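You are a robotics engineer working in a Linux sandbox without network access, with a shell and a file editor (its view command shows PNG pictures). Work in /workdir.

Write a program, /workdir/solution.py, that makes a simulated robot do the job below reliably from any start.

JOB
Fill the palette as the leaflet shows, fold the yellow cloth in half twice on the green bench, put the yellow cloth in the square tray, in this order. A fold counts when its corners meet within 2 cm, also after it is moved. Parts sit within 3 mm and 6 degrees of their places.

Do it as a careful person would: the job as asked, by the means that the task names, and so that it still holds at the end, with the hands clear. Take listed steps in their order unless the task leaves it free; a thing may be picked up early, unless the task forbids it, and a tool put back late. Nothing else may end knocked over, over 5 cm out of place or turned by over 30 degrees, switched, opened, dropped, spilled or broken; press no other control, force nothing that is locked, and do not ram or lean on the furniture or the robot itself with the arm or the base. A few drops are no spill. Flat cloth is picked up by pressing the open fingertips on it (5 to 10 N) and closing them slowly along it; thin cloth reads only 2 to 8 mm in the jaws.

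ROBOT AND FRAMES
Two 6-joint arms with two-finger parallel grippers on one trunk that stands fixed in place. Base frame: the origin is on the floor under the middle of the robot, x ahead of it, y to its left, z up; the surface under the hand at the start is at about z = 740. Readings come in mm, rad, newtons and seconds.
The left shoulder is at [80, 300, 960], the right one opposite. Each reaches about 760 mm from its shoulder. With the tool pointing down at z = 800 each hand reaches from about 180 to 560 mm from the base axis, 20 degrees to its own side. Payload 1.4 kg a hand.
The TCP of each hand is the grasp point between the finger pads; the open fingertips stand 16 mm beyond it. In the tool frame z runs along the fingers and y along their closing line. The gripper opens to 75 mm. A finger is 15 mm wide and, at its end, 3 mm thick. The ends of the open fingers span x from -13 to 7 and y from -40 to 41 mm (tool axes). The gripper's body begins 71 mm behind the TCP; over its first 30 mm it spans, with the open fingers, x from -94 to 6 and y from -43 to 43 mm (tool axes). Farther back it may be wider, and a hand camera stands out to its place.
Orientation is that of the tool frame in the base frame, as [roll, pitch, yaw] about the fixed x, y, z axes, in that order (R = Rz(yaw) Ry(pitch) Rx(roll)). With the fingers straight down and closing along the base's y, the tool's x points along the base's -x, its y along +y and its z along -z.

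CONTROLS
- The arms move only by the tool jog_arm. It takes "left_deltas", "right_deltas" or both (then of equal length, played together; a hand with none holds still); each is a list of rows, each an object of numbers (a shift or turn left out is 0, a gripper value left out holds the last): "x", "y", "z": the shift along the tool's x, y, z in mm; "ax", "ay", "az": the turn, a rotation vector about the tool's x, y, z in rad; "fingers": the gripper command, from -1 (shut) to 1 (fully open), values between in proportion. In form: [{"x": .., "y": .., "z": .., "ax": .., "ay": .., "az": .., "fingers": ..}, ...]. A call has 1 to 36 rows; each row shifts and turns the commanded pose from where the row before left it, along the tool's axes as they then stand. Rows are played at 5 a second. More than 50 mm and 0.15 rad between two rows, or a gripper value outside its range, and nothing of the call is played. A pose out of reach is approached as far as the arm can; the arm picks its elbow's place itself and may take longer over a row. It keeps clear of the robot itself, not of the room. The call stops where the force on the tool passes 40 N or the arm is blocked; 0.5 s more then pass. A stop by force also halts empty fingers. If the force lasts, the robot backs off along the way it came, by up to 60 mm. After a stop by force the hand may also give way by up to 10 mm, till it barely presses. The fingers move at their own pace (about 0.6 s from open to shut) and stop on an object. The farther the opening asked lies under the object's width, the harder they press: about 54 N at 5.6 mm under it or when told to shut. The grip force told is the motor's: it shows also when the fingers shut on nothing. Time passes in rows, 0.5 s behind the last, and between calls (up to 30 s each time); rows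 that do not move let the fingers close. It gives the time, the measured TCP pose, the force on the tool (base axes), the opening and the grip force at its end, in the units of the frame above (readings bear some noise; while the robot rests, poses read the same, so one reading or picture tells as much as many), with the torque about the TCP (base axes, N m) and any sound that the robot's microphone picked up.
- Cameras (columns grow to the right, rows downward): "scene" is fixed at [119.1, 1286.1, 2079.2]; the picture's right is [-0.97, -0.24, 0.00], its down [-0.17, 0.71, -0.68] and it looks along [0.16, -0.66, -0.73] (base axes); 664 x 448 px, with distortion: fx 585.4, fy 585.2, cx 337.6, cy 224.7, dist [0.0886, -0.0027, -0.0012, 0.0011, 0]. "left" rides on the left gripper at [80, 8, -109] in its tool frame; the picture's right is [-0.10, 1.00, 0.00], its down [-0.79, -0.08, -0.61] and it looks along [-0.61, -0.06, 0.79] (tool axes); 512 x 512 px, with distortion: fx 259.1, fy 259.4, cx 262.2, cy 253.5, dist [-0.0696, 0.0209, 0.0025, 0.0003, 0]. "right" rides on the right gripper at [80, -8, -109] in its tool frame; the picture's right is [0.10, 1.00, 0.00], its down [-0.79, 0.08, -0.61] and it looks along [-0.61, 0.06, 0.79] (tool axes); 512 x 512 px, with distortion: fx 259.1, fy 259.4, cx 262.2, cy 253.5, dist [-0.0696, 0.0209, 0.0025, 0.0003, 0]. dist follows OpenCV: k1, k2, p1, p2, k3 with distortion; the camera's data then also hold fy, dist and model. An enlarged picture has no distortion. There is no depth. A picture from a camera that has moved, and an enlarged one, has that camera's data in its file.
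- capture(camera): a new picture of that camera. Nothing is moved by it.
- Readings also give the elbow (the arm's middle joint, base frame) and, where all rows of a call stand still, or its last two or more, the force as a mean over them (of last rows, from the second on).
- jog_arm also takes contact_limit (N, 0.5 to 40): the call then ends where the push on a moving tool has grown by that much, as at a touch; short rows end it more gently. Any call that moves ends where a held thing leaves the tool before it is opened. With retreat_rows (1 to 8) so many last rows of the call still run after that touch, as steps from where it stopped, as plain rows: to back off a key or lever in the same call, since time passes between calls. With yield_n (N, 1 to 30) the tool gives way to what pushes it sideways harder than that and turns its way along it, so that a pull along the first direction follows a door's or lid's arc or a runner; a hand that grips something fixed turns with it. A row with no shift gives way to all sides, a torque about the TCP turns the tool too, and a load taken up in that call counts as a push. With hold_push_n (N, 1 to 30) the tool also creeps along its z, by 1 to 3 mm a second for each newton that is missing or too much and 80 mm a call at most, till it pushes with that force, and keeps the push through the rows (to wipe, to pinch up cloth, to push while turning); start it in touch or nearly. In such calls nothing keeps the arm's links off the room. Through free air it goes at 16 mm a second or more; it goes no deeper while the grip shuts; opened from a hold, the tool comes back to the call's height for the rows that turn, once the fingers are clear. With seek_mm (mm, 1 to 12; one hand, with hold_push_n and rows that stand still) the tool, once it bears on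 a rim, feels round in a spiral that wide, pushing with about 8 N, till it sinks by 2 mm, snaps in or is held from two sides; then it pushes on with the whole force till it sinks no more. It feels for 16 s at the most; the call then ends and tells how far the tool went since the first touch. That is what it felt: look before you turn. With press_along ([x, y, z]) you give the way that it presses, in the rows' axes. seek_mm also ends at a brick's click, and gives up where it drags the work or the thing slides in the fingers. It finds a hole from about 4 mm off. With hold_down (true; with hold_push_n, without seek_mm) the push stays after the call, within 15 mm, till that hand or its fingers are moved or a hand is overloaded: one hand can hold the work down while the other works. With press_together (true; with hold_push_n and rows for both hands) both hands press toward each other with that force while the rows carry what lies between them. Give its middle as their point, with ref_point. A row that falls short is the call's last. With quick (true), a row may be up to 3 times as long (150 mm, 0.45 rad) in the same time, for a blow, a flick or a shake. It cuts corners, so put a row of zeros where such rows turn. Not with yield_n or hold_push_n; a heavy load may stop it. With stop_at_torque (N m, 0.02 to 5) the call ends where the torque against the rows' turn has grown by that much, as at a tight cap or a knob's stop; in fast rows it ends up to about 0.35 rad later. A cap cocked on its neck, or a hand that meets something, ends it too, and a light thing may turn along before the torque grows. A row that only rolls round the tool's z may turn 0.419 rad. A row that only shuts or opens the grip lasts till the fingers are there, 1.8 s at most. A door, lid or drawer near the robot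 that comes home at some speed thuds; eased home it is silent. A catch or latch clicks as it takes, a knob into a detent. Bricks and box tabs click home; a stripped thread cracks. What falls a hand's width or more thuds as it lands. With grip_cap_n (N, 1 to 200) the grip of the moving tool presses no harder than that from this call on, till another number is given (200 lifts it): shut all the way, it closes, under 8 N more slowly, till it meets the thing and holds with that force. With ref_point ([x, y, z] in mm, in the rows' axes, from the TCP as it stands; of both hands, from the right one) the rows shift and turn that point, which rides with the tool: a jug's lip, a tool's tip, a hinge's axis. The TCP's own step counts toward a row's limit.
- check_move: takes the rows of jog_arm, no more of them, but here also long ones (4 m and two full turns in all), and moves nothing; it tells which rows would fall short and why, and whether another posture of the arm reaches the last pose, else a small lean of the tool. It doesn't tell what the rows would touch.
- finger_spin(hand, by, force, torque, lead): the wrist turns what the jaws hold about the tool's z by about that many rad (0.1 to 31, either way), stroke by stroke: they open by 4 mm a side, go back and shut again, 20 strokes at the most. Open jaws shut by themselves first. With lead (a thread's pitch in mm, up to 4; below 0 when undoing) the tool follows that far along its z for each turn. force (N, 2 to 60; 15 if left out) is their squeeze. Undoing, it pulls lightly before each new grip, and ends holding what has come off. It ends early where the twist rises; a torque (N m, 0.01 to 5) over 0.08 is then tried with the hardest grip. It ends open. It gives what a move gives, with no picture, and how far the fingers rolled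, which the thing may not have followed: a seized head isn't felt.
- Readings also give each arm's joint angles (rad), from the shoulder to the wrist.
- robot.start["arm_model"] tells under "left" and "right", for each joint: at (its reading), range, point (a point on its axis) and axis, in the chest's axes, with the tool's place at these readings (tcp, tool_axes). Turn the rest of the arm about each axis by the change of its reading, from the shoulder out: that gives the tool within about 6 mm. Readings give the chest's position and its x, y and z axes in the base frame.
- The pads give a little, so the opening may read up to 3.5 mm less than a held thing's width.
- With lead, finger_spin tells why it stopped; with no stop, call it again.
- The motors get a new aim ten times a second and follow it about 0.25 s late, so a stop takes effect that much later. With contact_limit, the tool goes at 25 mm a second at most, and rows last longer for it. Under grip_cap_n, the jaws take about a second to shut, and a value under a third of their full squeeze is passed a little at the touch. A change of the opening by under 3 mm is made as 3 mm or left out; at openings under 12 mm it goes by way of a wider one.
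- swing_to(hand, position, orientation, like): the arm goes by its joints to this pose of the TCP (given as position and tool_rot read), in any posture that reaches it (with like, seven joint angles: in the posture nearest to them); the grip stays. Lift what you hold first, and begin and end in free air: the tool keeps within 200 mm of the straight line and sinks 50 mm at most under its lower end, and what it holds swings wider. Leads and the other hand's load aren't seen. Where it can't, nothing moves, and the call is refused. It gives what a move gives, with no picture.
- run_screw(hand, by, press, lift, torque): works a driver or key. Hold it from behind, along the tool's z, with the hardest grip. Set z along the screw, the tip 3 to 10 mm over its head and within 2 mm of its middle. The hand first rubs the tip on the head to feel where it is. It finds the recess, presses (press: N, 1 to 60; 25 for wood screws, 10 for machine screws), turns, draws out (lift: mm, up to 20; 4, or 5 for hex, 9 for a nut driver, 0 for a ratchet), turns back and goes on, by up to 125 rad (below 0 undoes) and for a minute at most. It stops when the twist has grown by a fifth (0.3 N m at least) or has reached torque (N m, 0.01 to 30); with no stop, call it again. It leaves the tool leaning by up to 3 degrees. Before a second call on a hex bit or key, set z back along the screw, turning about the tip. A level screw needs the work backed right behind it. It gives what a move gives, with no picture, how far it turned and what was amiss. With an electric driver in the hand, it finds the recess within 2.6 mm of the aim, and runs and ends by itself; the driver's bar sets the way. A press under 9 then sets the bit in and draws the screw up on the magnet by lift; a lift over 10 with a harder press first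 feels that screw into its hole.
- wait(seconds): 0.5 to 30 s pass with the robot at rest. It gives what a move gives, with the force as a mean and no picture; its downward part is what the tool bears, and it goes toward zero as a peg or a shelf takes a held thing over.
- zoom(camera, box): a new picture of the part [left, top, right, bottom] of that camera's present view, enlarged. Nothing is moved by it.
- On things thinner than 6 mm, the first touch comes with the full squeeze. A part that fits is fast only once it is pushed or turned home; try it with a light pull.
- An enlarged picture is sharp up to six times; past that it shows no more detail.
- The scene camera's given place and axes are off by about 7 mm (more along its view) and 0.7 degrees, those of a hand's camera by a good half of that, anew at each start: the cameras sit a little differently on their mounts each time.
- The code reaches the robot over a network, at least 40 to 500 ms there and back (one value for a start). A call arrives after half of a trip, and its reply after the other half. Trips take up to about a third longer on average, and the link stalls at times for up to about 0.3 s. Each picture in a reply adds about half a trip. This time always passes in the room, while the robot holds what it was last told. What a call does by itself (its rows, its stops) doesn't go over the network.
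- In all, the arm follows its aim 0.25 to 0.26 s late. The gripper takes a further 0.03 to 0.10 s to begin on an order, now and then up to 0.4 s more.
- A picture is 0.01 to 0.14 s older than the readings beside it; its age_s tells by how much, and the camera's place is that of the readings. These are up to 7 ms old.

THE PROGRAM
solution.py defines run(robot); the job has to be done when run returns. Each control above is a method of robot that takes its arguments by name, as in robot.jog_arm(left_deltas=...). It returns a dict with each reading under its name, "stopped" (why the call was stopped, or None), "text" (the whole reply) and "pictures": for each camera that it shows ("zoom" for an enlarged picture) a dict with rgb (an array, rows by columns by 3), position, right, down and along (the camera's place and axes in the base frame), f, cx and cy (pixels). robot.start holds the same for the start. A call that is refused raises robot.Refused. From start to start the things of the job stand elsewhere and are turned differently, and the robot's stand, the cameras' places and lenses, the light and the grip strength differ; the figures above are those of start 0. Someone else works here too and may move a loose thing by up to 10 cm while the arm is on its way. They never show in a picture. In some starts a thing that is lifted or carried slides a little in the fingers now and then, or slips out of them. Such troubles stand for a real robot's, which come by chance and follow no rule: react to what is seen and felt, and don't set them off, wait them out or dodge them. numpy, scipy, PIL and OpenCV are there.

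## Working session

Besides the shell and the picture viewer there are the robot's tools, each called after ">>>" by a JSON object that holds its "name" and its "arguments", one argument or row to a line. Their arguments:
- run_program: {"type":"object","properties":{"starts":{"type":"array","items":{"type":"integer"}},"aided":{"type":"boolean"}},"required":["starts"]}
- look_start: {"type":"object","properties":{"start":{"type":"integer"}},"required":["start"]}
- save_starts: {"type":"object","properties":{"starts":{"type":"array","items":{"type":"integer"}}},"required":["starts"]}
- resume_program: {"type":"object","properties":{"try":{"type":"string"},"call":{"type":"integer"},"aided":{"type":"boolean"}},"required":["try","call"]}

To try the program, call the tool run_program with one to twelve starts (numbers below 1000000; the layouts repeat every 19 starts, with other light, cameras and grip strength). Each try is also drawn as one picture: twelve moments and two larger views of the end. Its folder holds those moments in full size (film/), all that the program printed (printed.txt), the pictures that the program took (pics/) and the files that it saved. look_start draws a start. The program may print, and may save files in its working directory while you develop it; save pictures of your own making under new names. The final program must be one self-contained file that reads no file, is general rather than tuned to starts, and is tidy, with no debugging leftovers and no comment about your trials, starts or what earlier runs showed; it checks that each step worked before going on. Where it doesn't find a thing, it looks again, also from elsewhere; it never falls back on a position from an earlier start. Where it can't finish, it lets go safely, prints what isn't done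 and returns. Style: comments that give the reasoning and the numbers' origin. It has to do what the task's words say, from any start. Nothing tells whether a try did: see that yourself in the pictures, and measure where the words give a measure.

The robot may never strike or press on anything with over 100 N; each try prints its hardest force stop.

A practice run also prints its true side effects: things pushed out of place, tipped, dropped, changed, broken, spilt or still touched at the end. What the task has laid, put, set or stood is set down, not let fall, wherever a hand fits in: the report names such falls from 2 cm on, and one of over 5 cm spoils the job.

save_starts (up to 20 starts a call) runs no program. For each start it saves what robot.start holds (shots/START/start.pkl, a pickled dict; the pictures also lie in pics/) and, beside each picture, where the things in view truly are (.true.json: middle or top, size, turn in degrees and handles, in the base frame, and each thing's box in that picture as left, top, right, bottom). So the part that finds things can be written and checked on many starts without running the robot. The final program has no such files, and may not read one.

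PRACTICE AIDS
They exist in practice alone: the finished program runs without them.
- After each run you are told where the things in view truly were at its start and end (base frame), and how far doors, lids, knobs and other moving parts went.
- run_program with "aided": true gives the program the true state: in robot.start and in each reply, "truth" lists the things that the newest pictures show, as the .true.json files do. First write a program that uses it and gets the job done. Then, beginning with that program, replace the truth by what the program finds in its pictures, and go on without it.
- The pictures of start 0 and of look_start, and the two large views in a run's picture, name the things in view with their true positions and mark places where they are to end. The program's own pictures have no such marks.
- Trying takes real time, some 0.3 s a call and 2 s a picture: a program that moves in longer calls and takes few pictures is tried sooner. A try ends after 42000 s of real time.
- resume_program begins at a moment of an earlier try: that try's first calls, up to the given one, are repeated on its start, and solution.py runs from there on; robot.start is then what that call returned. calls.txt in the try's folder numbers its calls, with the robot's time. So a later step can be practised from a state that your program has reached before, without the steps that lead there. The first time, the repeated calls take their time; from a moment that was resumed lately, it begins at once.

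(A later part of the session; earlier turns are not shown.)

```bash
cd /workdir; cat src/10_base.py src/20_view.py
```

```text
import cv2
import numpy as np
from scipy import ndimage
from scipy.optimize import least_squares
from scipy.spatial.transform import Rotation

# Lengths are in mm and angles in rad. A pose is a 4 x 4 matrix in the base frame.
DEG = np.pi / 180
UP = np.array([0.0, 0.0, 1.0])
BENCH = 740.0  # height of the bench top; the calibration takes it as its datum


class GiveUp(Exception):
    """A step can't be done."""


class Disturbed(Exception):
    """A move didn't run as planned; the step has to look again and start over."""


# ------------------------------------------------------------------ geometry

def rot_x(a):
    c, s = np.cos(a), np.sin(a)
    return np.array([[1, 0, 0], [0, c, -s], [0, s, c]])


def rot_y(a):
    c, s = np.cos(a), np.sin(a)
    return np.array([[c, 0, s], [0, 1, 0], [-s, 0, c]])


def rot_z(a):
    c, s = np.cos(a), np.sin(a)
    return np.array([[c, -s, 0], [s, c, 0], [0, 0, 1]])


def rot(vector):
    return cv2.Rodrigues(np.array(vector, float))[0]


def rot_vector(R):
    return Rotation.from_matrix(R).as_rotvec()


def pose(p=(0, 0, 0), R=np.eye(3)):
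    T = np.eye(4)
    T[:3, :3], T[:3, 3] = R, p
    return T


def inverse(T):
    return pose(-T[:3, :3].T @ T[:3, 3], T[:3, :3].T)


def apply(T, points):
    return np.asarray(points, float) @ T[:3, :3].T + T[:3, 3]


def shifted(T, by):
    return pose(T[:3, 3] + by, T[:3, :3])


def norm(v):
    return np.linalg.norm(v, axis=-1)


def unit(v):
    v = np.asarray(v, float)
    return v / np.maximum(norm(v), 1e-9)[..., None]


def heading(v):
    return np.arctan2(v[1], v[0])


def level(angle):
    """The level unit vector with that heading."""
    return np.array([np.cos(angle), np.sin(angle), 0.0])


def wrap(angle):
    return (angle + np.pi) % (2 * np.pi) - np.pi


def at_height(xy, z):
    return np.array([xy[0], xy[1], z], float)


def hand_down(yaw, lean=0.0, toward=None):
    """Fingers down with the camera looking along `yaw`, then leant so that they point `toward` a heading."""
    toward = yaw if toward is None else toward
    return rot_z(toward) @ rot_y(-lean) @ rot_z(yaw - toward) @ rot_y(np.pi)


# ------------------------------------------------------------------ the arms

# Link lengths of robot.start["arm_model"], brought to zero angles. Joints: base yaw, three
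# parallel pitches, wrist yaw, roll. The left arm is the mirror image of the right one.
UPPER_ARM, FOREARM, WRIST, SHOULDER_OUT = 264.0, np.array([-60.0, 0, 245.0]), 74.0, 20.0
WRIST_TO_TCP = np.array([44.0, 0, 166.3])
# The joints' ranges; the elbow's begins where the arm is straight (0.24 rad).
JOINT_LOW = np.array([-2.5, -1.53, 0.30, -1.53, -1.53, -2.05])
JOINT_HIGH = np.array([2.5, 2.05, 3.05, 1.53, 1.53, 2.05])
ROW_MM, ROW_RAD, CALL_ROWS = 45.0, 0.135, 36  # just inside the limits of jog_arm
ROW_JOINT = 0.16  # what a joint follows in one row without falling behind
JAW = 75.0
# What the calibration expects of an arm (see Arm.set_errors), and the spread about it.
USUAL_ERRORS = np.r_[np.zeros(6), np.array([0.3, 0.1, 0.9]) * DEG, np.zeros(9)]
ERROR_SPREAD = np.r_[np.array([0.7, 0.6, 0.6, 2.0, 2.0, 3.0, 0.3, 0.3, 0.3]) * DEG,
                     np.full(3, 4.0), np.full(3, 0.4 * DEG), np.full(3, 4.0)]
# Outermost points of a hand (tool axes): open fingertips, finger roots, body, camera, wrist motors.
HAND = np.array([[x, side * y, z] for side in (-1, 1) for x, y, z in
                 [(6, 40, 16), (-4, 40, 16), (10, 68, -68), (-94, 68, -68), (98, 22, -95), (98, 22, -130),
                  (-95, 45, -170), (5, 45, -170), (-95, 45, -280), (5, 45, -280)]], float)


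class Arm:
    """Kinematics of one arm, and the map between the poses that are read and the true ones."""

    def __init__(self, name, start):
        self.name = name
        self.side = 1 if name == "left" else -1
        self.base = np.array([60.0, 300.0 * self.side, 960.0])
        self.update(start)
        self.aim = self.read                # the commanded pose, in the terms of the readings
        self.opening = self.width           # the commanded opening
        self.given_mount = inverse(self.read) @ camera_pose(start["pictures"][name])
        self.white_balance = np.ones(3, np.float32)
        self.set_errors(USUAL_ERRORS)
        self.lens = View(start["pictures"][name], self)

    def update(self, reply):
        turn = Rotation.from_euler("xyz", reply[self.name + "_tool_rot"]).as_matrix()
        self.read = pose(reply[self.name + "_position"], turn)
        self.width = reply[self.name + "_gripper_width"]
        self.force = np.array(reply[self.name + "_ft_force"])

    def set_errors(self, errors):
        """Six joint zero errors, three sags, the camera's shift and turn, and the TCP's error amid its work space."""
        self.errors = errors
        middle = self.joints(pose(self.base + [330, 0, -160], hand_down(0)))
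        self.offset = errors[15:18] + (self.forward(middle) - self.forward(middle + self.bend(middle)))[:3, 3]
        self.mount = pose(self.given_mount[:3, 3] + errors[9:12], rot(errors[12:15]) @ self.given_mount[:3, :3])

    def bend(self, q):
        """How far the links stand from their motors: a zero error, and a sag that grows with the lever."""
        upper, fore, hand = np.sin(q[1]), np.sin(q[1] + q[2] - 0.24), np.sin(q[1] + q[2] + q[3])
        levers = [0, upper + 0.6 * fore + 0.2 * hand - 0.8, fore + 0.3 * hand - 0.9, hand, 0, 0]
        return self.errors[:6] + np.r_[0, self.errors[6:9], 0, 0] * levers

    def forward(self, q):
        pitch = np.cumsum(q[1:4])
        wrist = (rot_y(pitch[0]) @ UP * UPPER_ARM + rot_y(pitch[1]) @ FOREARM
                 + rot_y(pitch[2]) @ UP * WRIST + [SHOULDER_OUT, 0, 0])
        R = rot_z(q[0]) @ rot_y(pitch[2]) @ rot_x(q[4]) @ rot_z(q[5])
        return pose(self.base + rot_z(q[0]) @ wrist + R @ WRIST_TO_TCP, R)

    def joints(self, T):
        """The elbow-up joint angles of a pose; too far away, they are those of the straight arm."""
        wrist = T[:3, 3] - T[:3, :3] @ WRIST_TO_TCP - self.base
        yaw = heading(wrist)
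        M = rot_z(-yaw) @ T[:3, :3]
        pitch = np.arctan2(M[0, 2], M[2, 2]) % (2 * np.pi)
        out = norm(wrist[:2]) - SHOULDER_OUT - WRIST * np.sin(pitch)
        up = wrist[2] - WRIST * np.cos(pitch)
        fore = norm(FOREARM)
        bow = np.arccos(np.clip((out ** 2 + up ** 2 - UPPER_ARM ** 2 - fore ** 2) / (2 * UPPER_ARM * fore), -1, 1))
        shoulder = np.arctan2(out, up) - np.arctan2(fore * np.sin(bow), UPPER_ARM + fore * np.cos(bow))
        elbow = bow + np.arctan2(-FOREARM[0], FOREARM[2])
        return np.array([yaw, shoulder, elbow, pitch - shoulder - elbow,
                         -np.arcsin(np.clip(M[1, 2], -1, 1)), np.arctan2(M[1, 0], M[1, 1])])

    def true_of(self, read):
        q = self.joints(read)
        return shifted(self.forward(q + self.bend(q)), self.offset)

    def motors_for(self, T):
        q = self.joints(shifted(T, -self.offset))
        return q - self.bend(q - self.bend(q))

    def slack(self, T):
        """How far (rad) the nearest joint is from its end at a true pose; below 0 it is out of reach."""
        q = self.joints(shifted(T, -self.offset))
        if q[2] < JOINT_LOW[2]:
            return -1.0
        both = np.array([q, q - self.bend(q)])  # the links have their stops, the motors their ranges
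        return min((both - JOINT_LOW).min(), (JOINT_HIGH - both).min())

    def within_reach(self, T):
        """A waypoint in free air, or the nearest that the joints allow."""
        if self.slack(T) > 0.02:
            return T
        q = np.clip(self.joints(shifted(T, -self.offset)), JOINT_LOW + 0.12, JOINT_HIGH - 0.12)
        return shifted(self.forward(q), self.offset)

    @property
    def pose(self):
        return self.true_of(self.read)

    @property
    def goal(self):
        """The true pose that the present command stands for."""
        return self.true_of(self.aim)

    def between(self, start, q_end, share):
        """A straight line for the TCP, with the turn of a move by joints, which never winds the wrist up."""
        q_start = self.joints(start)
        by_joints = self.forward(q_start + share * (q_end - q_start))
        straight = pose((1 - share) * start[:3, 3] + share * self.forward(q_end)[:3, 3], by_joints[:3, :3])
        for part in np.linspace(1, 0, 11):
            T = shifted(by_joints, part * (straight[:3, 3] - by_joints[:3, 3]))
            q = self.joints(T)
            if np.all(q > JOINT_LOW) and np.all(q < JOINT_HIGH):
                break
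        return T


class Rig:
    """The robot: moves in true poses, and pictures with true camera poses."""

    def __init__(self, robot):
        self.robot = robot
        self.left, self.right = Arm("left", robot.start), Arm("right", robot.start)
        self.arms = (self.left, self.right)

    def other(self, arm):
        return self.right if arm is self.left else self.left

    def take(self, reply):
        for arm in self.arms:
            arm.update(reply)
        return reply

    def wait(self, seconds=0.5):
        self.take(self.robot.wait(seconds=seconds))

    def send(self, rows, **options):
        """Plays rows ({arm: list}); gives why they were stopped, or None."""
        for first in range(0, len(next(iter(rows.values()))), CALL_ROWS):
            deltas = {arm.name + "_deltas": part[first:first + CALL_ROWS] for arm, part in rows.items()}
            reply = self.take(self.robot.jog_arm(**deltas, **options))
            if reply["stopped"] or "out of reach" in reply["text"]:
                return reply["stopped"] or "the hand fell short"
        return None

    def play(self, paths, step=ROW_MM, opening=None, loaded=False, **options):
        """Moves the arms together through true poses ({arm: [poses]}), `step` mm a row at most.

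        `loaded` tells that the hands are meant to end held back by something.
        """
        aims = {arm: [arm.aim] for arm in paths}
        for ends in zip(*paths.values()):
            if any(arm.slack(T) < 0 for arm, T in zip(paths, ends)):
                raise Disturbed("a pose is out of reach")
            goals = [arm.motors_for(T) for arm, T in zip(paths, ends)]
            count = 1
            while True:
                legs = [[aims[arm][-1]] + [arm.between(aims[arm][-1], q, (i + 1) / count) for i in range(count)]
                        for arm, q in zip(paths, goals)]
                steps = [inverse(a) @ b for leg in legs for a, b in zip(leg, leg[1:])]
                turns = [np.abs(np.diff([arm.joints(T) for T in leg], axis=0)).max() for arm, leg in zip(paths, legs)]
                excess = max(max(norm(d[:3, 3]) / step, norm(rot_vector(d[:3, :3])) / ROW_RAD) for d in steps)
                excess = max(excess, min(max(turns) / ROW_JOINT, 30 / count)) / (3 if options.get("quick") else 1)
                if excess <= 1:
                    break
                count = int(np.ceil(count * excess))
            for arm, leg in zip(paths, legs):
                aims[arm] += leg[1:]
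        rows = {}
        for arm, chain in aims.items():
            if opening is not None:
                arm.opening = opening
            steps = [inverse(a) @ b for a, b in zip(chain, chain[1:])]
            rows[arm] = [dict(zip(("x", "y", "z", "ax", "ay", "az", "fingers"),
                                  map(float, [*d[:3, 3], *rot_vector(d[:3, :3]), finger_command(arm.opening)])))
                         for d in steps]
        stopped = self.send(rows, **options)
        for arm, chain in aims.items():
            # The robot doesn't tell its command, and shifts it at stops and after pressing. In free
            # air the tool rests within 5 mm of it, so the readings draw the belief back.
            miss = inverse(chain[-1]) @ arm.read
            share = 1.0 if stopped else 0.0 if loaded else 1.0 if norm(miss[:3, 3]) > 7 else 0.4
            arm.aim = chain[-1] @ pose(share * miss[:3, 3], rot(share * rot_vector(miss[:3, :3])))
        return stopped

    def move_both(self, paths, **options):
        stopped = self.play(paths, **options)
        if stopped:
            raise Disturbed(stopped)

    def move(self, arm, *path, **options):
        self.move_both({arm: list(path)}, **options)

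    def settle(self, goals, within=1.5, tries=4):
        """Takes out what the joints' friction leaves between the hands and their poses ({arm: pose})."""
        for _ in range(tries):
            off = {arm: [T] for arm, T in goals.items() if norm(T[:3, 3] - arm.pose[:3, 3]) > within}
            if not off:
                return
            for arm in off:
                arm.aim = arm.read
            self.move_both(off)

    def fingers(self, arms, opening, rows=1, **options):
        """Brings the jaws to an opening, evenly over so many rows."""
        steps = {arm: [{"fingers": finger_command(w)} for w in np.linspace(arm.opening, opening, rows + 1)[1:]] for arm in arms}
        for arm in arms:
            arm.opening = opening
        return self.send(steps, **options)

    def look(self, arm, point=None, span=None):
        """A picture of a hand's camera; with a point, enlarged so that it is `span` mm wide there."""
        for _ in range(5):
            if point is None:
                picture = self.robot.capture(camera=arm.name)["pictures"][arm.name]
            else:
                local = apply(inverse(arm.pose @ arm.mount), point)
                half = np.clip(span / 2 * arm.lens.focal[0] / norm(local), 43, 255)
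                middle = np.clip(arm.lens.pixels(local), half, 512 - half)
                box = [int(v) for v in (*(middle - half), *(middle + half))]
                picture = self.robot.zoom(camera=arm.name, box=box)["pictures"]["zoom"]
            before, arm.read = arm.read, camera_pose(picture) @ inverse(arm.given_mount)
            # A picture is older than its pose, so it only counts if the arm has been at rest.
            if norm(arm.read[:3, 3] - before[:3, 3]) < 0.6:
                break
        return View(picture, arm)


def finger_command(opening):
    return float(np.clip(2 * opening / JAW - 1, -1, 1))


def camera_pose(picture):
    axes = np.column_stack([picture["right"], picture["down"], picture["along"]])
    return pose(picture["position"], Rotation.from_matrix(axes).as_matrix())


# ------------------------------------------------------------------ pictures

# A finger as two convex parts (tool axes, y from its pad outward), and the outline of the hand's
# body as its camera sees it; both measured on pictures of one hand taken by the other.
FINGER = [np.array([[6, 0, 16], [6, 2.5, 16], [-4, 0, 16], [-4, 2.5, 16], [8, 0, -10], [8, 6.5, -10],
                    [-25, 0, -10], [-25, 6.5, -10]], float),
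          np.array([[8, 0, -10], [8, 6.5, -10], [-25, 0, -10], [-25, 6.5, -10], [10, 0, -68], [10, 30, -68],
                    [-85, 0, -68], [-85, 30, -68]], float)]
BODY_OUTLINE = np.array([[x, y, z] for x in (6, -85) for y in (-58, 58) for z in (-72, -115)], float)


class View:
    """A picture of a hand's camera with its lens and its true pose."""

    def __init__(self, picture, arm):
        self.rgb = picture["rgb"]
        self.focal = np.array([picture["f"], picture.get("fy", picture["f"])], float)
        self.centre = np.array([picture["cx"], picture["cy"]], float)
        self.dist = np.array(picture.get("dist", np.zeros(5)), float)
        self.arm, self.read, self.width = arm, arm.read, arm.width
        self.colour = self.rgb * arm.white_balance

    @property
    def pose(self):
        return self.arm.true_of(self.read) @ self.arm.mount

    def pixels(self, local):
        """Pixels of points that are given in the camera's frame."""
        depth = np.maximum(local[..., 2], 1.0)
        x, y = local[..., 0] / depth, local[..., 1] / depth
        k1, k2, p1, p2, k3 = self.dist
        r = np.minimum(x * x + y * y, 4.0)
        gain = 1 + r * (k1 + r * (k2 + r * k3))
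        bent = [x * gain + 2 * p1 * x * y + p2 * (r + 2 * x * x), y * gain + p1 * (r + 2 * y * y) + 2 * p2 * x * y]
        return np.stack(bent, -1) * self.focal + self.centre

    def project(self, points):
        return self.pixels(apply(inverse(self.pose), points))

    def local_rays(self, pixels):
        K = np.array([[self.focal[0], 0, self.centre[0]], [0, self.focal[1], self.centre[1]], [0, 0, 1]])
        flat = cv2.undistortPointsIter(np.array(pixels, float).reshape(-1, 1, 2), K, self.dist, None, None,
                                       (cv2.TERM_CRITERIA_COUNT, 12, 0)).reshape(-1, 2)
        return np.column_stack([flat, np.ones(len(flat))]).reshape(np.shape(pixels)[:-1] + (3,))

    def on_plane(self, pixels, z):
        T = self.pose
        rays = self.local_rays(pixels) @ T[:3, :3].T
        return T[:3, 3] + rays * (z - T[2, 3]) / np.minimum(rays[..., 2:], -0.05)

    def inside(self, pixels, margin=2):
        return np.all((pixels > margin) & (pixels < np.array(self.rgb.shape[1::-1]) - 1 - margin), axis=-1)

    def silhouette(self, local, margin):
        """Mask of the convex hull of points in the camera's frame, grown by `margin` pixels."""
        mask = np.zeros(self.rgb.shape[:2], np.uint8)
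        hull = cv2.convexHull(np.clip(self.pixels(local), -5000, 5000).round().astype(np.int32))
        cv2.fillConvexPoly(mask, hull, 1)
        cv2.polylines(mask, [hull], True, 1, max(1, int(round(2 * margin))))
        return mask > 0

    def clear_of_hand(self, margin=1.5):
        """Mask of the pixels that the camera's own hand doesn't hide; the margin is in mm."""
        to_camera = inverse(self.arm.mount)
        parts = [BODY_OUTLINE] + [(part + [0, self.width / 2, 0]) * [1, side, 1] for part in FINGER for side in (-1, 1)]
        return ~np.any([self.silhouette(apply(to_camera, part), margin * self.focal[0] / 140) for part in parts], axis=0)

    def from_above(self, image, grid, z):
        """An image of this view as it lies on a level plane; 0 where the view doesn't reach."""
        pixels = self.project(grid.points(z)).astype(np.float32)
        return cv2.remap(image.astype(np.float32), pixels[..., 0], pixels[..., 1], cv2.INTER_LINEAR)


class Grid:
    """A map of the bench: columns run along the base's x, rows along its y."""

    def __init__(self, low, high, cell):
        self.low, self.cell = np.array(low[:2], float), cell
        self.shape = tuple(np.ceil((np.array(high[:2]) - self.low) / cell).astype(int)[::-1] + 1)

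    def points(self, z):
        rows, columns = np.indices(self.shape)
        return np.dstack([self.low[0] + columns * self.cell, self.low[1] + rows * self.cell, np.full(self.shape, z)])

    def place(self, cells):
        """Base x, y of (column, row)."""
        return self.low + np.asarray(cells, float) * self.cell

    def cells(self, points):
        return (np.asarray(points, float)[..., :2] - self.low) / self.cell

    def sample(self, image, points):
        return sample(image, self.cells(points))


def sample(image, pixels):
    return ndimage.map_coordinates(np.asarray(image, np.float32), [pixels[..., 1], pixels[..., 0]], order=1, mode="nearest")


def blur(image, sigma):
    return cv2.GaussianBlur(np.asarray(image, np.float32), (0, 0), sigma)


def rectangle_edges(middle, half, z, spacing):
    """Points along a level rectangle's sides, clear of its corners, and their outward normals."""
    points, normals = [], []
    for axis in (0, 1):
        for sign in (-1, 1):
            span = half[1 - axis] - 2
            for along in np.linspace(-span, span, max(2, int(2 * span / spacing))):
                normal = np.eye(3)[axis] * sign
                points.append(at_height(middle, z) + normal * half[axis] + np.eye(3)[1 - axis] * along)
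                normals.append(normal)
    return np.array(points), np.array(normals)


def find_edges(image, pixels, directions, reach):
    """The steepest rise along each direction within `reach` pixels: its offset and its height."""
    span = np.arange(-reach - 1, reach + 1.01, 0.5)
    values = sample(image, pixels[:, None] + directions[:, None] * span[:, None])
    rise, middle = values[:, 4:] - values[:, :-4], span[2:-2]
    peak, each = np.clip(rise.argmax(1), 1, rise.shape[1] - 2), np.arange(len(pixels))
    before, top, after = rise[each, peak - 1], rise[each, peak], rise[each, peak + 1]
    fraction = np.clip(0.5 * (before - after) / np.minimum(before - 2 * top + after, -1e-6), -1, 1)
    return middle[peak] + 0.5 * fraction, top


def fit_edges(view, image, T, points, normals, reaches, least_rise, usable=None, prior=None):
    """Refines a thing's pose T in the camera's frame, till its edges lie where the image rises along their normals.

    `prior` holds the tolerated shifts and turns of the first guess, in the thing's axes. Gives
    the pose and, for each point, whether an edge was found there.
    """
    tangents = np.cross(normals, UP)
    guess = T
    for reach in reaches:
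        pixels = view.pixels(apply(T, points))
        across = unit(view.pixels(apply(T, points + tangents)) - pixels)[:, ::-1] * [1, -1]
        across *= np.sign(((view.pixels(apply(T, points + normals)) - pixels) * across).sum(1))[:, None]
        offset, rise = find_edges(image, pixels, across, reach)
        seen = (rise > least_rise) & view.inside(pixels)
        if usable is not None:
            seen &= sample(usable, pixels) > 0.99
        if seen.sum() < 8:
            return guess, np.zeros(len(points), bool)
        target = pixels + across * offset[:, None]

        def misses(change):
            moved = T @ pose(change[:3], rot(change[3:]))
            return ((view.pixels(apply(moved, points)) - target) * across).sum(1)

        for _ in range(4):
            miss = misses(np.zeros(6))
            slopes = np.column_stack([(misses(1e-4 * e) - miss) / 1e-4 for e in np.eye(6)])
            weights = seen / (1 + (miss / (reach / 5)) ** 2)
            gone = inverse(guess) @ T
            hold = np.full(6, 1e-6) if prior is None else 1 / np.square(prior)
            change = -np.linalg.solve(slopes.T @ (slopes * weights[:, None]) + np.diag(hold),
                                      slopes.T @ (weights * miss) + hold * np.r_[gone[:3, 3], rot_vector(gone[:3, :3])])
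            T = T @ pose(change[:3], rot(change[3:]))
    return T, seen & (np.abs(misses(np.zeros(6))) < 0.4 * reaches[-1])
```

```bash
cd /workdir; cat src/30_calib.py src/35_bench.py
```

```text
# ------------------------------------------------------------------ the palette, and the calibration on it

# The palette's frame lies in the middle of its top, with x toward the mixing dishes. Its
# measures were taken from enlarged pictures; a well has 0.8 mm of play on each side of a pan.
PALETTE_HALF, PALETTE_TOP = (100.0, 60.0), BENCH + 16
WELL_HALF, WELL_DEPTH = (13.8, 19.8), 8.0
WELLS = np.array([[x, y, 0.0] for y in (32, -32) for x in (-77, -43, -9, 25)])
PAN = np.array([26.0, 38.0, 18.0])
CORNERS = np.array([[-1, -1], [1, -1], [1, 1], [-1, 1]], float)
PALETTE_CORNERS = np.column_stack([CORNERS * PALETTE_HALF, np.zeros(4)])


def box_points(size):
    """Corners of a box whose frame lies in the middle of its top."""
    return np.array([[*(corner * size[:2] / 2), z] for corner in CORNERS for z in (0, -size[2])])


def match_shape(image, grid, shape, reach, yaws):
    """Where a turned template fits a map best: its score and pose. shape(x, y) gives its weights."""
    span = np.arange(-np.ceil(reach / grid.cell), np.ceil(reach / grid.cell) + 1) * grid.cell
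    X, Y = np.meshgrid(span, span)
    best = (-np.inf, None)
    for yaw in yaws:
        weights = shape(X * np.cos(yaw) + Y * np.sin(yaw), Y * np.cos(yaw) - X * np.sin(yaw)).astype(np.float32)
        score = cv2.filter2D(image.astype(np.float32), -1, weights, borderType=cv2.BORDER_CONSTANT)
        row, column = np.unravel_index(score.argmax(), score.shape)
        if score[row, column] > best[0]:
            best = (score[row, column], pose(at_height(grid.place([column, row]), 0), rot_z(yaw)))
    return best


def within(x, y, half, middle=(0, 0)):
    return (abs(x - middle[0]) < half[0]) & (abs(y - middle[1]) < half[1])


def fit_palette(view, guess, filled=(), hidden=None, rough=False):
    """The palette's pose in the camera's frame from its edges, or None; `filled` wells hold a pan.

    A `rough` fit also finds the camera's tilt and height; otherwise these are trusted.
    """
    T = inverse(view.pose) @ guess
    scale = view.focal[0] / norm(T[:3, 3])  # pixels a mm
    # Blue tells the china best from both the green bench and the dark wells.
    image, usable = blur(view.colour[..., 2], 0.7), view.clear_of_hand()
    if hidden is not None:
        usable &= ~hidden
    for index in filled:
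        usable &= ~view.silhouette(apply(T, box_points(PAN * [1, 1, 0.55]) + WELLS[index] + UP * 10), 2 * scale)
    outline, outward = rectangle_edges((0, 0), PALETTE_HALF, 0, 5)
    parts = [(outline, -outward)] + [rectangle_edges(well, WELL_HALF, 0, 3) for i, well in enumerate(WELLS) if i not in filled]
    points, normals = (np.vstack(part) for part in zip(*parts))
    last = max(2.5, 1.2 * scale)
    prior = [8, 8, 8, 3 * DEG, 3 * DEG, 8 * DEG] if rough else [4, 4, 1.5, 0.2 * DEG, 0.2 * DEG, 3 * DEG]
    T, found = fit_edges(view, image, T, points, normals, np.geomspace((10 if rough else 5) * scale + 1, last, 5), 12, usable, prior)
    pixels = view.pixels(apply(T, points))
    open_points = view.inside(pixels) & (sample(usable, pixels) > 0.99)
    return T if found.sum() >= max(25, 0.75 * open_points.sum()) else None


def search_palette(view, filled=(), near=None):
    """The palette's pose in the camera's frame, or None; searched anywhere or `near` a pose."""
    def shape(x, y):
        body = within(x, y, PALETTE_HALF)
        wells = [within(x, y, WELL_HALF, well) for well in WELLS]
        china = body & ~np.any(wells, axis=0)
        dark = np.any([within(x, y, np.add(PALETTE_HALF, 10)) & ~body] + [w for i, w in enumerate(wells) if i not in filled], axis=0)
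        return china / china.sum() - dark / dark.sum()

    if near is None:
        grid, yaws = Grid((100, -300), (800, 800), 3.0), np.arange(0, 360, 4) * DEG
    else:
        grid, yaws = Grid(near[:2, 3] - 250, near[:2, 3] + 250, 3.0), heading(near[:3, 0]) + np.arange(-42, 43, 3) * DEG
    # In blue the china is about twice as bright as the bench and the wells, whatever the light.
    blue, clear = blur(view.colour[..., 2], 0.8), view.clear_of_hand()
    contrast = np.log(np.clip(blue / np.median(blue[clear]), 0.7, 2.5)) * clear
    score, guess = match_shape(view.from_above(contrast, grid, PALETTE_TOP), grid, shape, 132, yaws)
    return fit_palette(view, shifted(guess, UP * PALETTE_TOP), filled, rough=True) if score > 0.15 else None


def fingertips(views):
    """Rays (camera frame, at depth 1) to the open fingertips, with the side they are on.

    In the median of pictures from many poses the dark fingers stand before an even ground.
    """
    view, rays, fine = views[0], [], 4
    bright = np.median([each.colour.max(2) for each in views], axis=0).astype(np.float32)
    for side in (-1, 1):
        tip = apply(inverse(view.arm.given_mount), TIP + [0, side * (JAW / 2 + 1), 0])
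        half = 22  # pixels; the camera may sit up to 10 mm off
        left, top = view.pixels(tip).round().astype(int) - half
        window = cv2.resize(bright[top:top + 3 * half, left:left + 2 * half], None, fx=fine, fy=fine, interpolation=cv2.INTER_CUBIC)
        dark, light = np.percentile(window[-half * fine:], 15), np.percentile(window[:half * fine], 30)
        labels, _ = ndimage.label(window < (dark + light) / 2)
        rows, columns = np.nonzero(labels == np.bincount(labels[-1], minlength=2)[1:].argmax() + 1)
        if light > 1.3 * dark and rows.size and rows.min() > 0:
            end = np.array([columns[rows <= rows.min() + fine].mean() + 0.5, rows.min()]) / fine - 0.5
            rays.append((side, view.local_rays(end + [left, top])))
    return rays


TIP = np.array([5.5, 0, 16.0])  # the corner of a fingertip that ends its outline in the hand's camera


def hand_is_clear(arm, T, floor, margin=0.08):
    """Whether the arm reaches T with all of the hand above `floor` and clear of the robot's chest plate."""
    points = apply(T, HAND)
    # The plate reaches to x = 130, and below z = 850 the robot keeps its hands beyond x = 152.
    by_chest = points[:, 0] < np.select([points[:, 2] < 850, points[:, 2] < 1100], [157, 140], 0)
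    return arm.slack(T) > margin and points[:, 2].min() > floor and not by_chest.any()


def camera_on(arm, R, target, distance, ray=(0.0, -0.42)):
    """The TCP pose, turned as R, whose camera has `target` at that distance along a ray (x, y at depth 1)."""
    return pose(target - R @ apply(arm.mount, unit([*ray, 1]) * distance), R)


def calibration_poses(arm, palette, count):
    """Poses that see all the palette and, together, tell most about the arm's errors."""
    rng = np.random.default_rng(0)
    errors, candidates = arm.errors, []
    toward_palette = heading(palette[:3, 3] - arm.base)
    for _ in range(4000):
        R = hand_down(toward_palette + rng.uniform(-1.7, 1.7), rng.uniform(0, 0.9), rng.uniform(-np.pi, np.pi))
        T = camera_on(arm, R, palette[:3, 3], rng.uniform(220, 400), (rng.uniform(-0.5, 0.5), rng.uniform(-0.6, -0.35)))
        seen = apply(inverse(T @ arm.mount) @ palette, PALETTE_CORNERS)
        rays = seen[:, :2] / seen[:, 2:]
        steep = unit(apply(T, arm.mount[:3, 3]) - palette[:3, 3])[2] > 0.6
        if (steep and np.abs(rays).max() < 0.92 and rays[:, 1].max() < -0.16 and hand_is_clear(arm, T, BENCH + 100, 0.15)
                and apply(T, HAND)[:, 0].max() < palette[0, 3] + 300):
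            read = arm.forward(arm.motors_for(T))
            seen_as = inverse(arm.true_of(read) @ arm.mount) @ palette
            slopes = []
            for change in np.diag(ERROR_SPREAD) * 0.01:
                arm.set_errors(errors + change)
                slopes.append(sighting_miss(arm, read, palette, seen_as) / 0.01)
            arm.set_errors(errors)
            slopes += [sighting_miss(arm, read, moved_palette(palette, change), seen_as) / 0.01
                       for change in np.diag(PALETTE_SPREAD) * 0.01]
            candidates.append((T, np.array(slopes) @ np.array(slopes).T))
            if len(candidates) == 120:
                break
    known, chosen = np.eye(len(ERROR_SPREAD) + len(PALETTE_SPREAD)), []
    for _ in range(min(count, len(candidates))):
        T, gain = candidates.pop(int(np.argmax([np.linalg.slogdet(known + gain)[1] for _, gain in candidates])))
        known += gain
        chosen.append(T)
    # Steep views come first: they are the ones that can be read while the camera's tilt is still unknown.
    return sorted(chosen, key=lambda T: unit(palette[:3, 3] - apply(T, arm.mount[:3, 3]))[2])


PALETTE_SPREAD = np.array([30.0, 30.0, 1.0, 10 * DEG])


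def moved_palette(palette, change):
    return pose(palette[:3, 3] + change[:3], rot_z(change[3]) @ palette[:3, :3])


def sighting_miss(arm, read, palette, seen_as):
    """How badly the model explains a sighting, in units of the joints' play (0.7 mm, 0.25 degrees)."""
    expected = inverse(arm.true_of(read) @ arm.mount) @ palette
    return np.r_[(expected[:3, 3] - seen_as[:3, 3]) / 0.7, rot_vector(expected[:3, :3].T @ seen_as[:3, :3]) / (0.25 * DEG)]


def lying_flat(T, z):
    return pose(at_height(T[:3, 3], z), rot_z(heading(T[:3, 0])))


def adjust(arms, sightings, tips):
    """Fits the arms' errors and the palette's pose to all sightings (view, palette in its frame)."""
    first = lying_flat(sightings[0][0].pose @ sightings[0][1], PALETTE_TOP)
    size = len(ERROR_SPREAD)

    def misses(x):
        palette = moved_palette(first, x[-4:] * PALETTE_SPREAD)
        parts = []
        for index, arm in enumerate(arms):
            arm.set_errors(USUAL_ERRORS + x[index * size:(index + 1) * size] * ERROR_SPREAD)
            for side, ray in tips.get(arm, []):
                tip = apply(inverse(arm.mount), TIP + [0, side * (JAW / 2 + 1), 0])
                parts.append((tip - ray * tip[2])[:2] / 0.25)
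        parts += [sighting_miss(view.arm, view.read, palette, seen_as) for view, seen_as in sightings]
        # Large misses count less, so that one wrong sighting can't bend the fit.
        data = np.concatenate(parts)
        return np.r_[data / (1 + (data / 3) ** 2) ** 0.25, x]

    x = least_squares(misses, np.zeros(size * len(arms) + 4), method="lm", xtol=1e-4, ftol=1e-5).x
    misses(x)
    return moved_palette(first, x[-4:] * PALETTE_SPREAD)


def parked(arm):
    """A pose out to the arm's own side, where it is in no picture's and no move's way."""
    return pose([230, arm.side * 520, 1000], hand_down(arm.side * 0.6))


def first_sighting(rig):
    """Looks down on the bench from one place after another, till the palette shows."""
    for place in ([310, 330, 1000], [380, 200, 990], [380, 460, 990], [240, 330, 1020], [330, 60, 960]):
        rig.move(rig.left, pose(place, hand_down(0)))
        view = rig.look(rig.left)
        seen_as = search_palette(view)
        if seen_as is not None:
            return view, seen_as
    raise GiveUp("the palette is nowhere to be seen")


def balance_white(arm, sightings):
    """Takes a camera's colour cast out, with the china between the rows of wells as the known white."""
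    spine = np.array([[x, 0, 0] for x in range(-90, 40, 5)], float)
    colours = np.vstack([np.column_stack([sample(view.rgb[..., c], view.pixels(apply(seen_as, spine))) for c in range(3)])
                         for view, seen_as in sightings if view.arm is arm])
    colours = colours[colours.max(1) <= max(245, np.percentile(colours.max(1), 20))]
    arm.white_balance = np.median(colours[:, 1:2] / colours, axis=0).astype(np.float32)


def calibrate(rig):
    """Learns the true poses of both hands and their cameras from pictures of the palette; gives its pose."""
    for _ in range(3):
        rig.move(rig.right, parked(rig.right))
        sightings, views, tips = [first_sighting(rig)], [], {}
        palette = adjust(rig.arms, sightings, tips)
        for arm in rig.arms:
            for T in calibration_poses(arm, palette, 7):
                rig.play({arm: [T]})
                views.append(rig.look(arm))
                seen_as = search_palette(views[-1], near=palette)
                if seen_as is not None:
                    sightings.append((views[-1], seen_as))
                    palette = adjust(rig.arms, sightings, tips)
            tips[arm] = fingertips([view for view in views if view.arm is arm])
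            rig.move(arm, parked(arm))
        # The early pictures were read with the errors unknown; now they are read again.
        sightings = [(view, fit_palette(view, palette, rough=True)) for view in views]
        sightings = [(view, seen_as) for view, seen_as in sightings if seen_as is not None]
        if min(sum(view.arm is arm for view, _ in sightings) for arm in rig.arms) >= 5:
            palette = adjust(rig.arms, sightings, tips)
            # Misses of twice the joints' play mean that the palette was moved meanwhile.
            if np.std([sighting_miss(view.arm, view.read, palette, seen_as) for view, seen_as in sightings]) < 2:
                for arm in rig.arms:
                    balance_white(arm, sightings)
                return palette
    raise GiveUp("the pictures of the palette don't agree")


# ------------------------------------------------------------------ the bench

# Under white light the bench has a hue of 85 to 110 degrees and a saturation near 0.18; board
# and tray have 30 to 35 and 0.4 to 0.55, the cloth 37 to 50 (60 in a glare) and 0.6 or more.
TIPS = np.array([1.0, 0.0, 16.0])  # the middle of the fingertips' ends, in tool axes


def hue_and_saturation(colour):
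    hsv = cv2.cvtColor(np.asarray(colour, np.float32).reshape(-1, 1, 3), cv2.COLOR_RGB2HSV).reshape(np.shape(colour))
    return hsv[..., 0], hsv[..., 1]


def materials(view):
    """Masks of the bench's green, of wood and of the cloth's yellow."""
    hue, saturation = hue_and_saturation(blur(view.colour, 0.7))
    clear = view.clear_of_hand()
    green = (hue > 62) & (hue < 135) & (saturation > 0.085) & (saturation < 0.32)
    yellow = (hue < 64) & (saturation > np.interp(hue, [33, 38, 50], [1.0, 0.55, 0.38]))
    wood = (hue > 27) & (hue < 42) & (saturation > 0.25) & (saturation < 0.66) & ~yellow
    return green & clear, wood & clear, yellow & clear


def depth_inside(mask, cell):
    """How far (mm) each cell of a mask lies from its edge."""
    return cv2.distanceTransform(mask.astype(np.uint8), cv2.DIST_L2, cv2.DIST_MASK_PRECISE) * cell


def largest_part(mask):
    labels, count = ndimage.label(mask)
    return labels == np.bincount(labels.ravel(), minlength=2)[1:].argmax() + 1


def on_tips(point, R):
    """The TCP pose that puts the fingertips at a point."""
    return pose(point - R @ TIPS, R)


def tips_of(T):
    return apply(T, TIPS)


class Bench:
    """Maps of the bench, from pictures that both hands take from high above it."""

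    grid = Grid((100, -600), (860, 760), 3.0)

    def __init__(self, views, palette):
        self.views, grid = views, self.grid
        votes = np.zeros((5,) + grid.shape)
        for view in views:
            green, wood, yellow = materials(view)
            # At half a pan's height, a cell is free air if bench or board shows behind it.
            for index, (mask, height) in enumerate([(green, 0), (wood, 9), (yellow, 5), (green | wood, 14), (view.clear_of_hand(), 14)]):
                votes[index] += view.from_above(mask, grid, BENCH + height)
        green, self.wood, yellow, free = votes[:4] > 0.5 * np.maximum(votes[4], 1)
        self.bare = ndimage.binary_opening(votes[0] > 0.5, iterations=2)
        self.cloth = largest_part(ndimage.binary_opening(yellow, iterations=2))
        self.to_cloth = depth_inside(~self.cloth, grid.cell)
        points = grid.points(PALETTE_TOP)
        local = apply(inverse(palette), points)
        self.palette = within(local[..., 0], local[..., 1], np.add(PALETTE_HALF, 4))
        x = points[..., 0]
        self.near = np.percentile(np.where(green, x, np.inf).min(1)[green.any(1)], 30)
        # All else that stands there is either large, as the leaflet and the shelves are, or may be a pan.
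        standing = ~free & ~self.palette & (self.to_cloth > 6)
        solid = depth_inside(depth_inside(~standing, grid.cell) < 7, grid.cell) > 40
        self.large = depth_inside(~solid, grid.cell) < 36
        self.small = standing & ~self.large & (x > self.near)
        self.far = ndimage.minimum_filter1d(np.where(self.large & (x > 450), x, x.max()).min(1), 11)

    def has_room(self, points):
        """Whether points are clear of what stands at the back; the leaflet leans back by 0.73 mm a mm."""
        far = np.interp(points[:, 1], self.grid.low[1] + np.arange(len(self.far)) * self.grid.cell, self.far)
        return np.all(points[:, 0] < far + 0.6 * (points[:, 2] - BENCH))

    def allows(self, arm, T, floor=BENCH + 30, margin=0.05):
        """Whether the arm reaches T, with the hand's body above `floor` and all of the hand in free room."""
        points = apply(T, HAND)
        return (points[HAND[:, 2] < 0, 2].min() > floor and hand_is_clear(arm, T, BENCH - 25, margin)
                and self.has_room(points[HAND[:, 2] < 0]))


def survey(rig, palette):
    """Looks over the whole bench with both hands, near to far, and parks them."""
    views = []
    rig.move_both({arm: [above(arm)] for arm in rig.arms}, opening=JAW)
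    for x, z, lean in ((250, 1020, 0.0), (380, 1000, 0.15), (460, 1020, 0.42)):
        rig.move_both({arm: [pose([x, y, z], hand_down(0, lean))] for arm, y in zip(rig.arms, (330, -180))})
        views += [rig.look(arm) for arm in rig.arms]
    rig.move(rig.right, parked(rig.right))
    return Bench(views, palette)


def above(arm, height=BENCH + 130, T=None):
    """A pose, or the present one, raised till the fingertips are at a height; far out it also draws back."""
    low = arm.goal if T is None else T
    T = shifted(low, UP * max(0, height - tips_of(low)[2]))
    while arm.slack(T) < 0.02 and norm(T[:2, 3] - arm.base[:2]) > 300:
        T = shifted(T, -5 * level(heading(T[:3, 3] - arm.base)))
    return T if arm.slack(T) >= 0 else arm.within_reach(low)


def draw_back(rig):
    """Raises both hands, and takes those that are near the middle out toward their own sides."""
    rig.move_both({arm: [above(arm, BENCH + 100)] for arm in rig.arms})
    rig.move_both({arm: [above(arm, BENCH + 130, shifted(arm.goal, [0, arm.side * max(0, 200 - arm.side * arm.goal[1, 3]), 0]))] for arm in rig.arms})


def hover(rig, bench, arm, point, distance, turn=0.0):
    """Brings a hand's camera to look at a point from as steeply above as it gets; tells whether it could."""
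    outward = heading(point - arm.base)
    for lean in np.arange(0, 0.9, 0.08):
        for yaw in (turn, turn + 0.9, turn - 0.9, 1.7, -1.7):
            T = camera_on(arm, hand_down(outward + yaw, lean, outward), point, distance, (0, -0.55))
            if tips_of(T)[2] > BENCH + 70 and bench.allows(arm, T, BENCH + 90, 0.08):
                rig.move(arm, above(arm, min(tips_of(T)[2], BENCH + 100)), T)
                return True
    return False


def leaning(arm, tips, yaw, margin=0.08):
    """The fingertips at a point, the hand turned to `yaw` and leant outward no more than the reach needs."""
    for lean in np.arange(0, 1.5, 0.05):
        T = on_tips(tips, hand_down(yaw, lean, heading(tips - arm.base)))
        if arm.slack(T) > margin:
            return T
    raise Disturbed("a point is out of reach")


def yaw_of(T):
    return heading(np.cross(T[:3, 1], UP))


def stances(bench, arm, tips, across):
    """The poses with the fingertips on a point and the jaws closing along a heading, each with its cost."""
    for yaw in (across - np.pi / 2, across + np.pi / 2):
        for lean in np.arange(-0.49, 0.71, 0.07):
            T = on_tips(tips, hand_down(yaw, lean))
            if bench.allows(arm, T, BENCH + 25, 0.07) and arm.slack(shifted(T, UP * 35)) > 0.02:
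                yield abs(lean) + 0.2 * abs(arm.joints(T)[5]), T


def stance(bench, arm, tips, across):
    return min(stances(bench, arm, tips, across), key=lambda each: each[0], default=(0, None))[1]


def pinch(rig, grips, opening, force):
    """Presses the open fingertips on cloth ({arm: pose}) from close above, and shuts them slowly along it."""
    over = {arm: shifted(T, UP * 10) for arm, T in grips.items()}
    rig.move_both({arm: [T] for arm, T in over.items()}, step=20, opening=opening)
    rig.settle(over, 1.5, 3)
    rig.play({arm: [shifted(T, -UP * 2)] for arm, T in grips.items()}, step=6)
    # The soft joints take two seconds to build up the push. The jaws shut by 4 mm a row, since they mangle steps under 3 mm.
    down, building = unit(sum(T[:3, :3].T @ -UP for T in grips.values())), [opening] * 9
    for _ in range(3):
        rows = [{"fingers": finger_command(w)} for w in building + [*np.linspace(opening, 0, int(opening / 4) + 1), 0]]
        stopped = rig.send({arm: rows for arm in grips}, hold_push_n=force, press_along=[float(v) for v in down])
        # The robot takes a ridge that shifts in the jaws for a thing that it has lost, and stops.
        if "left the tool" not in (stopped or ""):
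            break
        opening = max(arm.width for arm in grips)
        building = [opening] * 2
    for arm in grips:
        arm.opening, arm.aim = 0, arm.read


def draw_cloth_aside(rig, bench, height):
    """Takes the cloth where it is widest, and draws it to a bare place away from the pans."""
    grid, points = bench.grid, bench.grid.points(BENCH)
    middle = points[np.unravel_index(depth_inside(bench.cloth, grid.cell).argmax(), grid.shape)]
    taken = depth_inside(bench.bare | (bench.to_cloth < 12), grid.cell) < 12
    # A hidden pan most likely lies under the cloth's side that is toward the palette.
    cost = 2.0 * taken + (bench.to_cloth < 35) * np.clip(0.3 + (points[..., 1] - middle[1]) / 100, 0, 1.5)
    moves = []
    for by in (length * level(angle) for length in (70, 100, 130) for angle in np.arange(0, 2 * np.pi, 0.25)):
        for arm in rig.arms:
            if norm((middle + by - arm.base)[:2]) < 540 and 270 < (middle + by)[0] < 510:
                moves.append((grid.sample(cost, points[bench.cloth] + by).mean() + norm(middle - arm.base) / 5000, arm, by))
    _, arm, by = min(moves, key=lambda move: move[0], default=(0, None, None))
    T = arm and stance(bench, arm, middle, heading(cv2.PCACompute(points[bench.cloth], None)[1][0]) + np.pi / 2)
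    if T is None:
        raise Disturbed("the hand can't get at the cloth")
    note('aside', arm.name, middle, by)
    rig.move(rig.other(arm), above(rig.other(arm)), parked(rig.other(arm)))
    rig.move(arm, above(arm), above(arm, BENCH + 90, T), opening=55)
    pinch(rig, {arm: T}, 55, 5.0)
    rig.play({arm: [leaning(arm, middle + share * by + UP * z, yaw_of(T)) for share, z in ((0, height), (1, height), (1, 12))]}, step=25)
    rig.fingers([arm], 55)
    rig.move(arm, above(arm), parked(arm))
```

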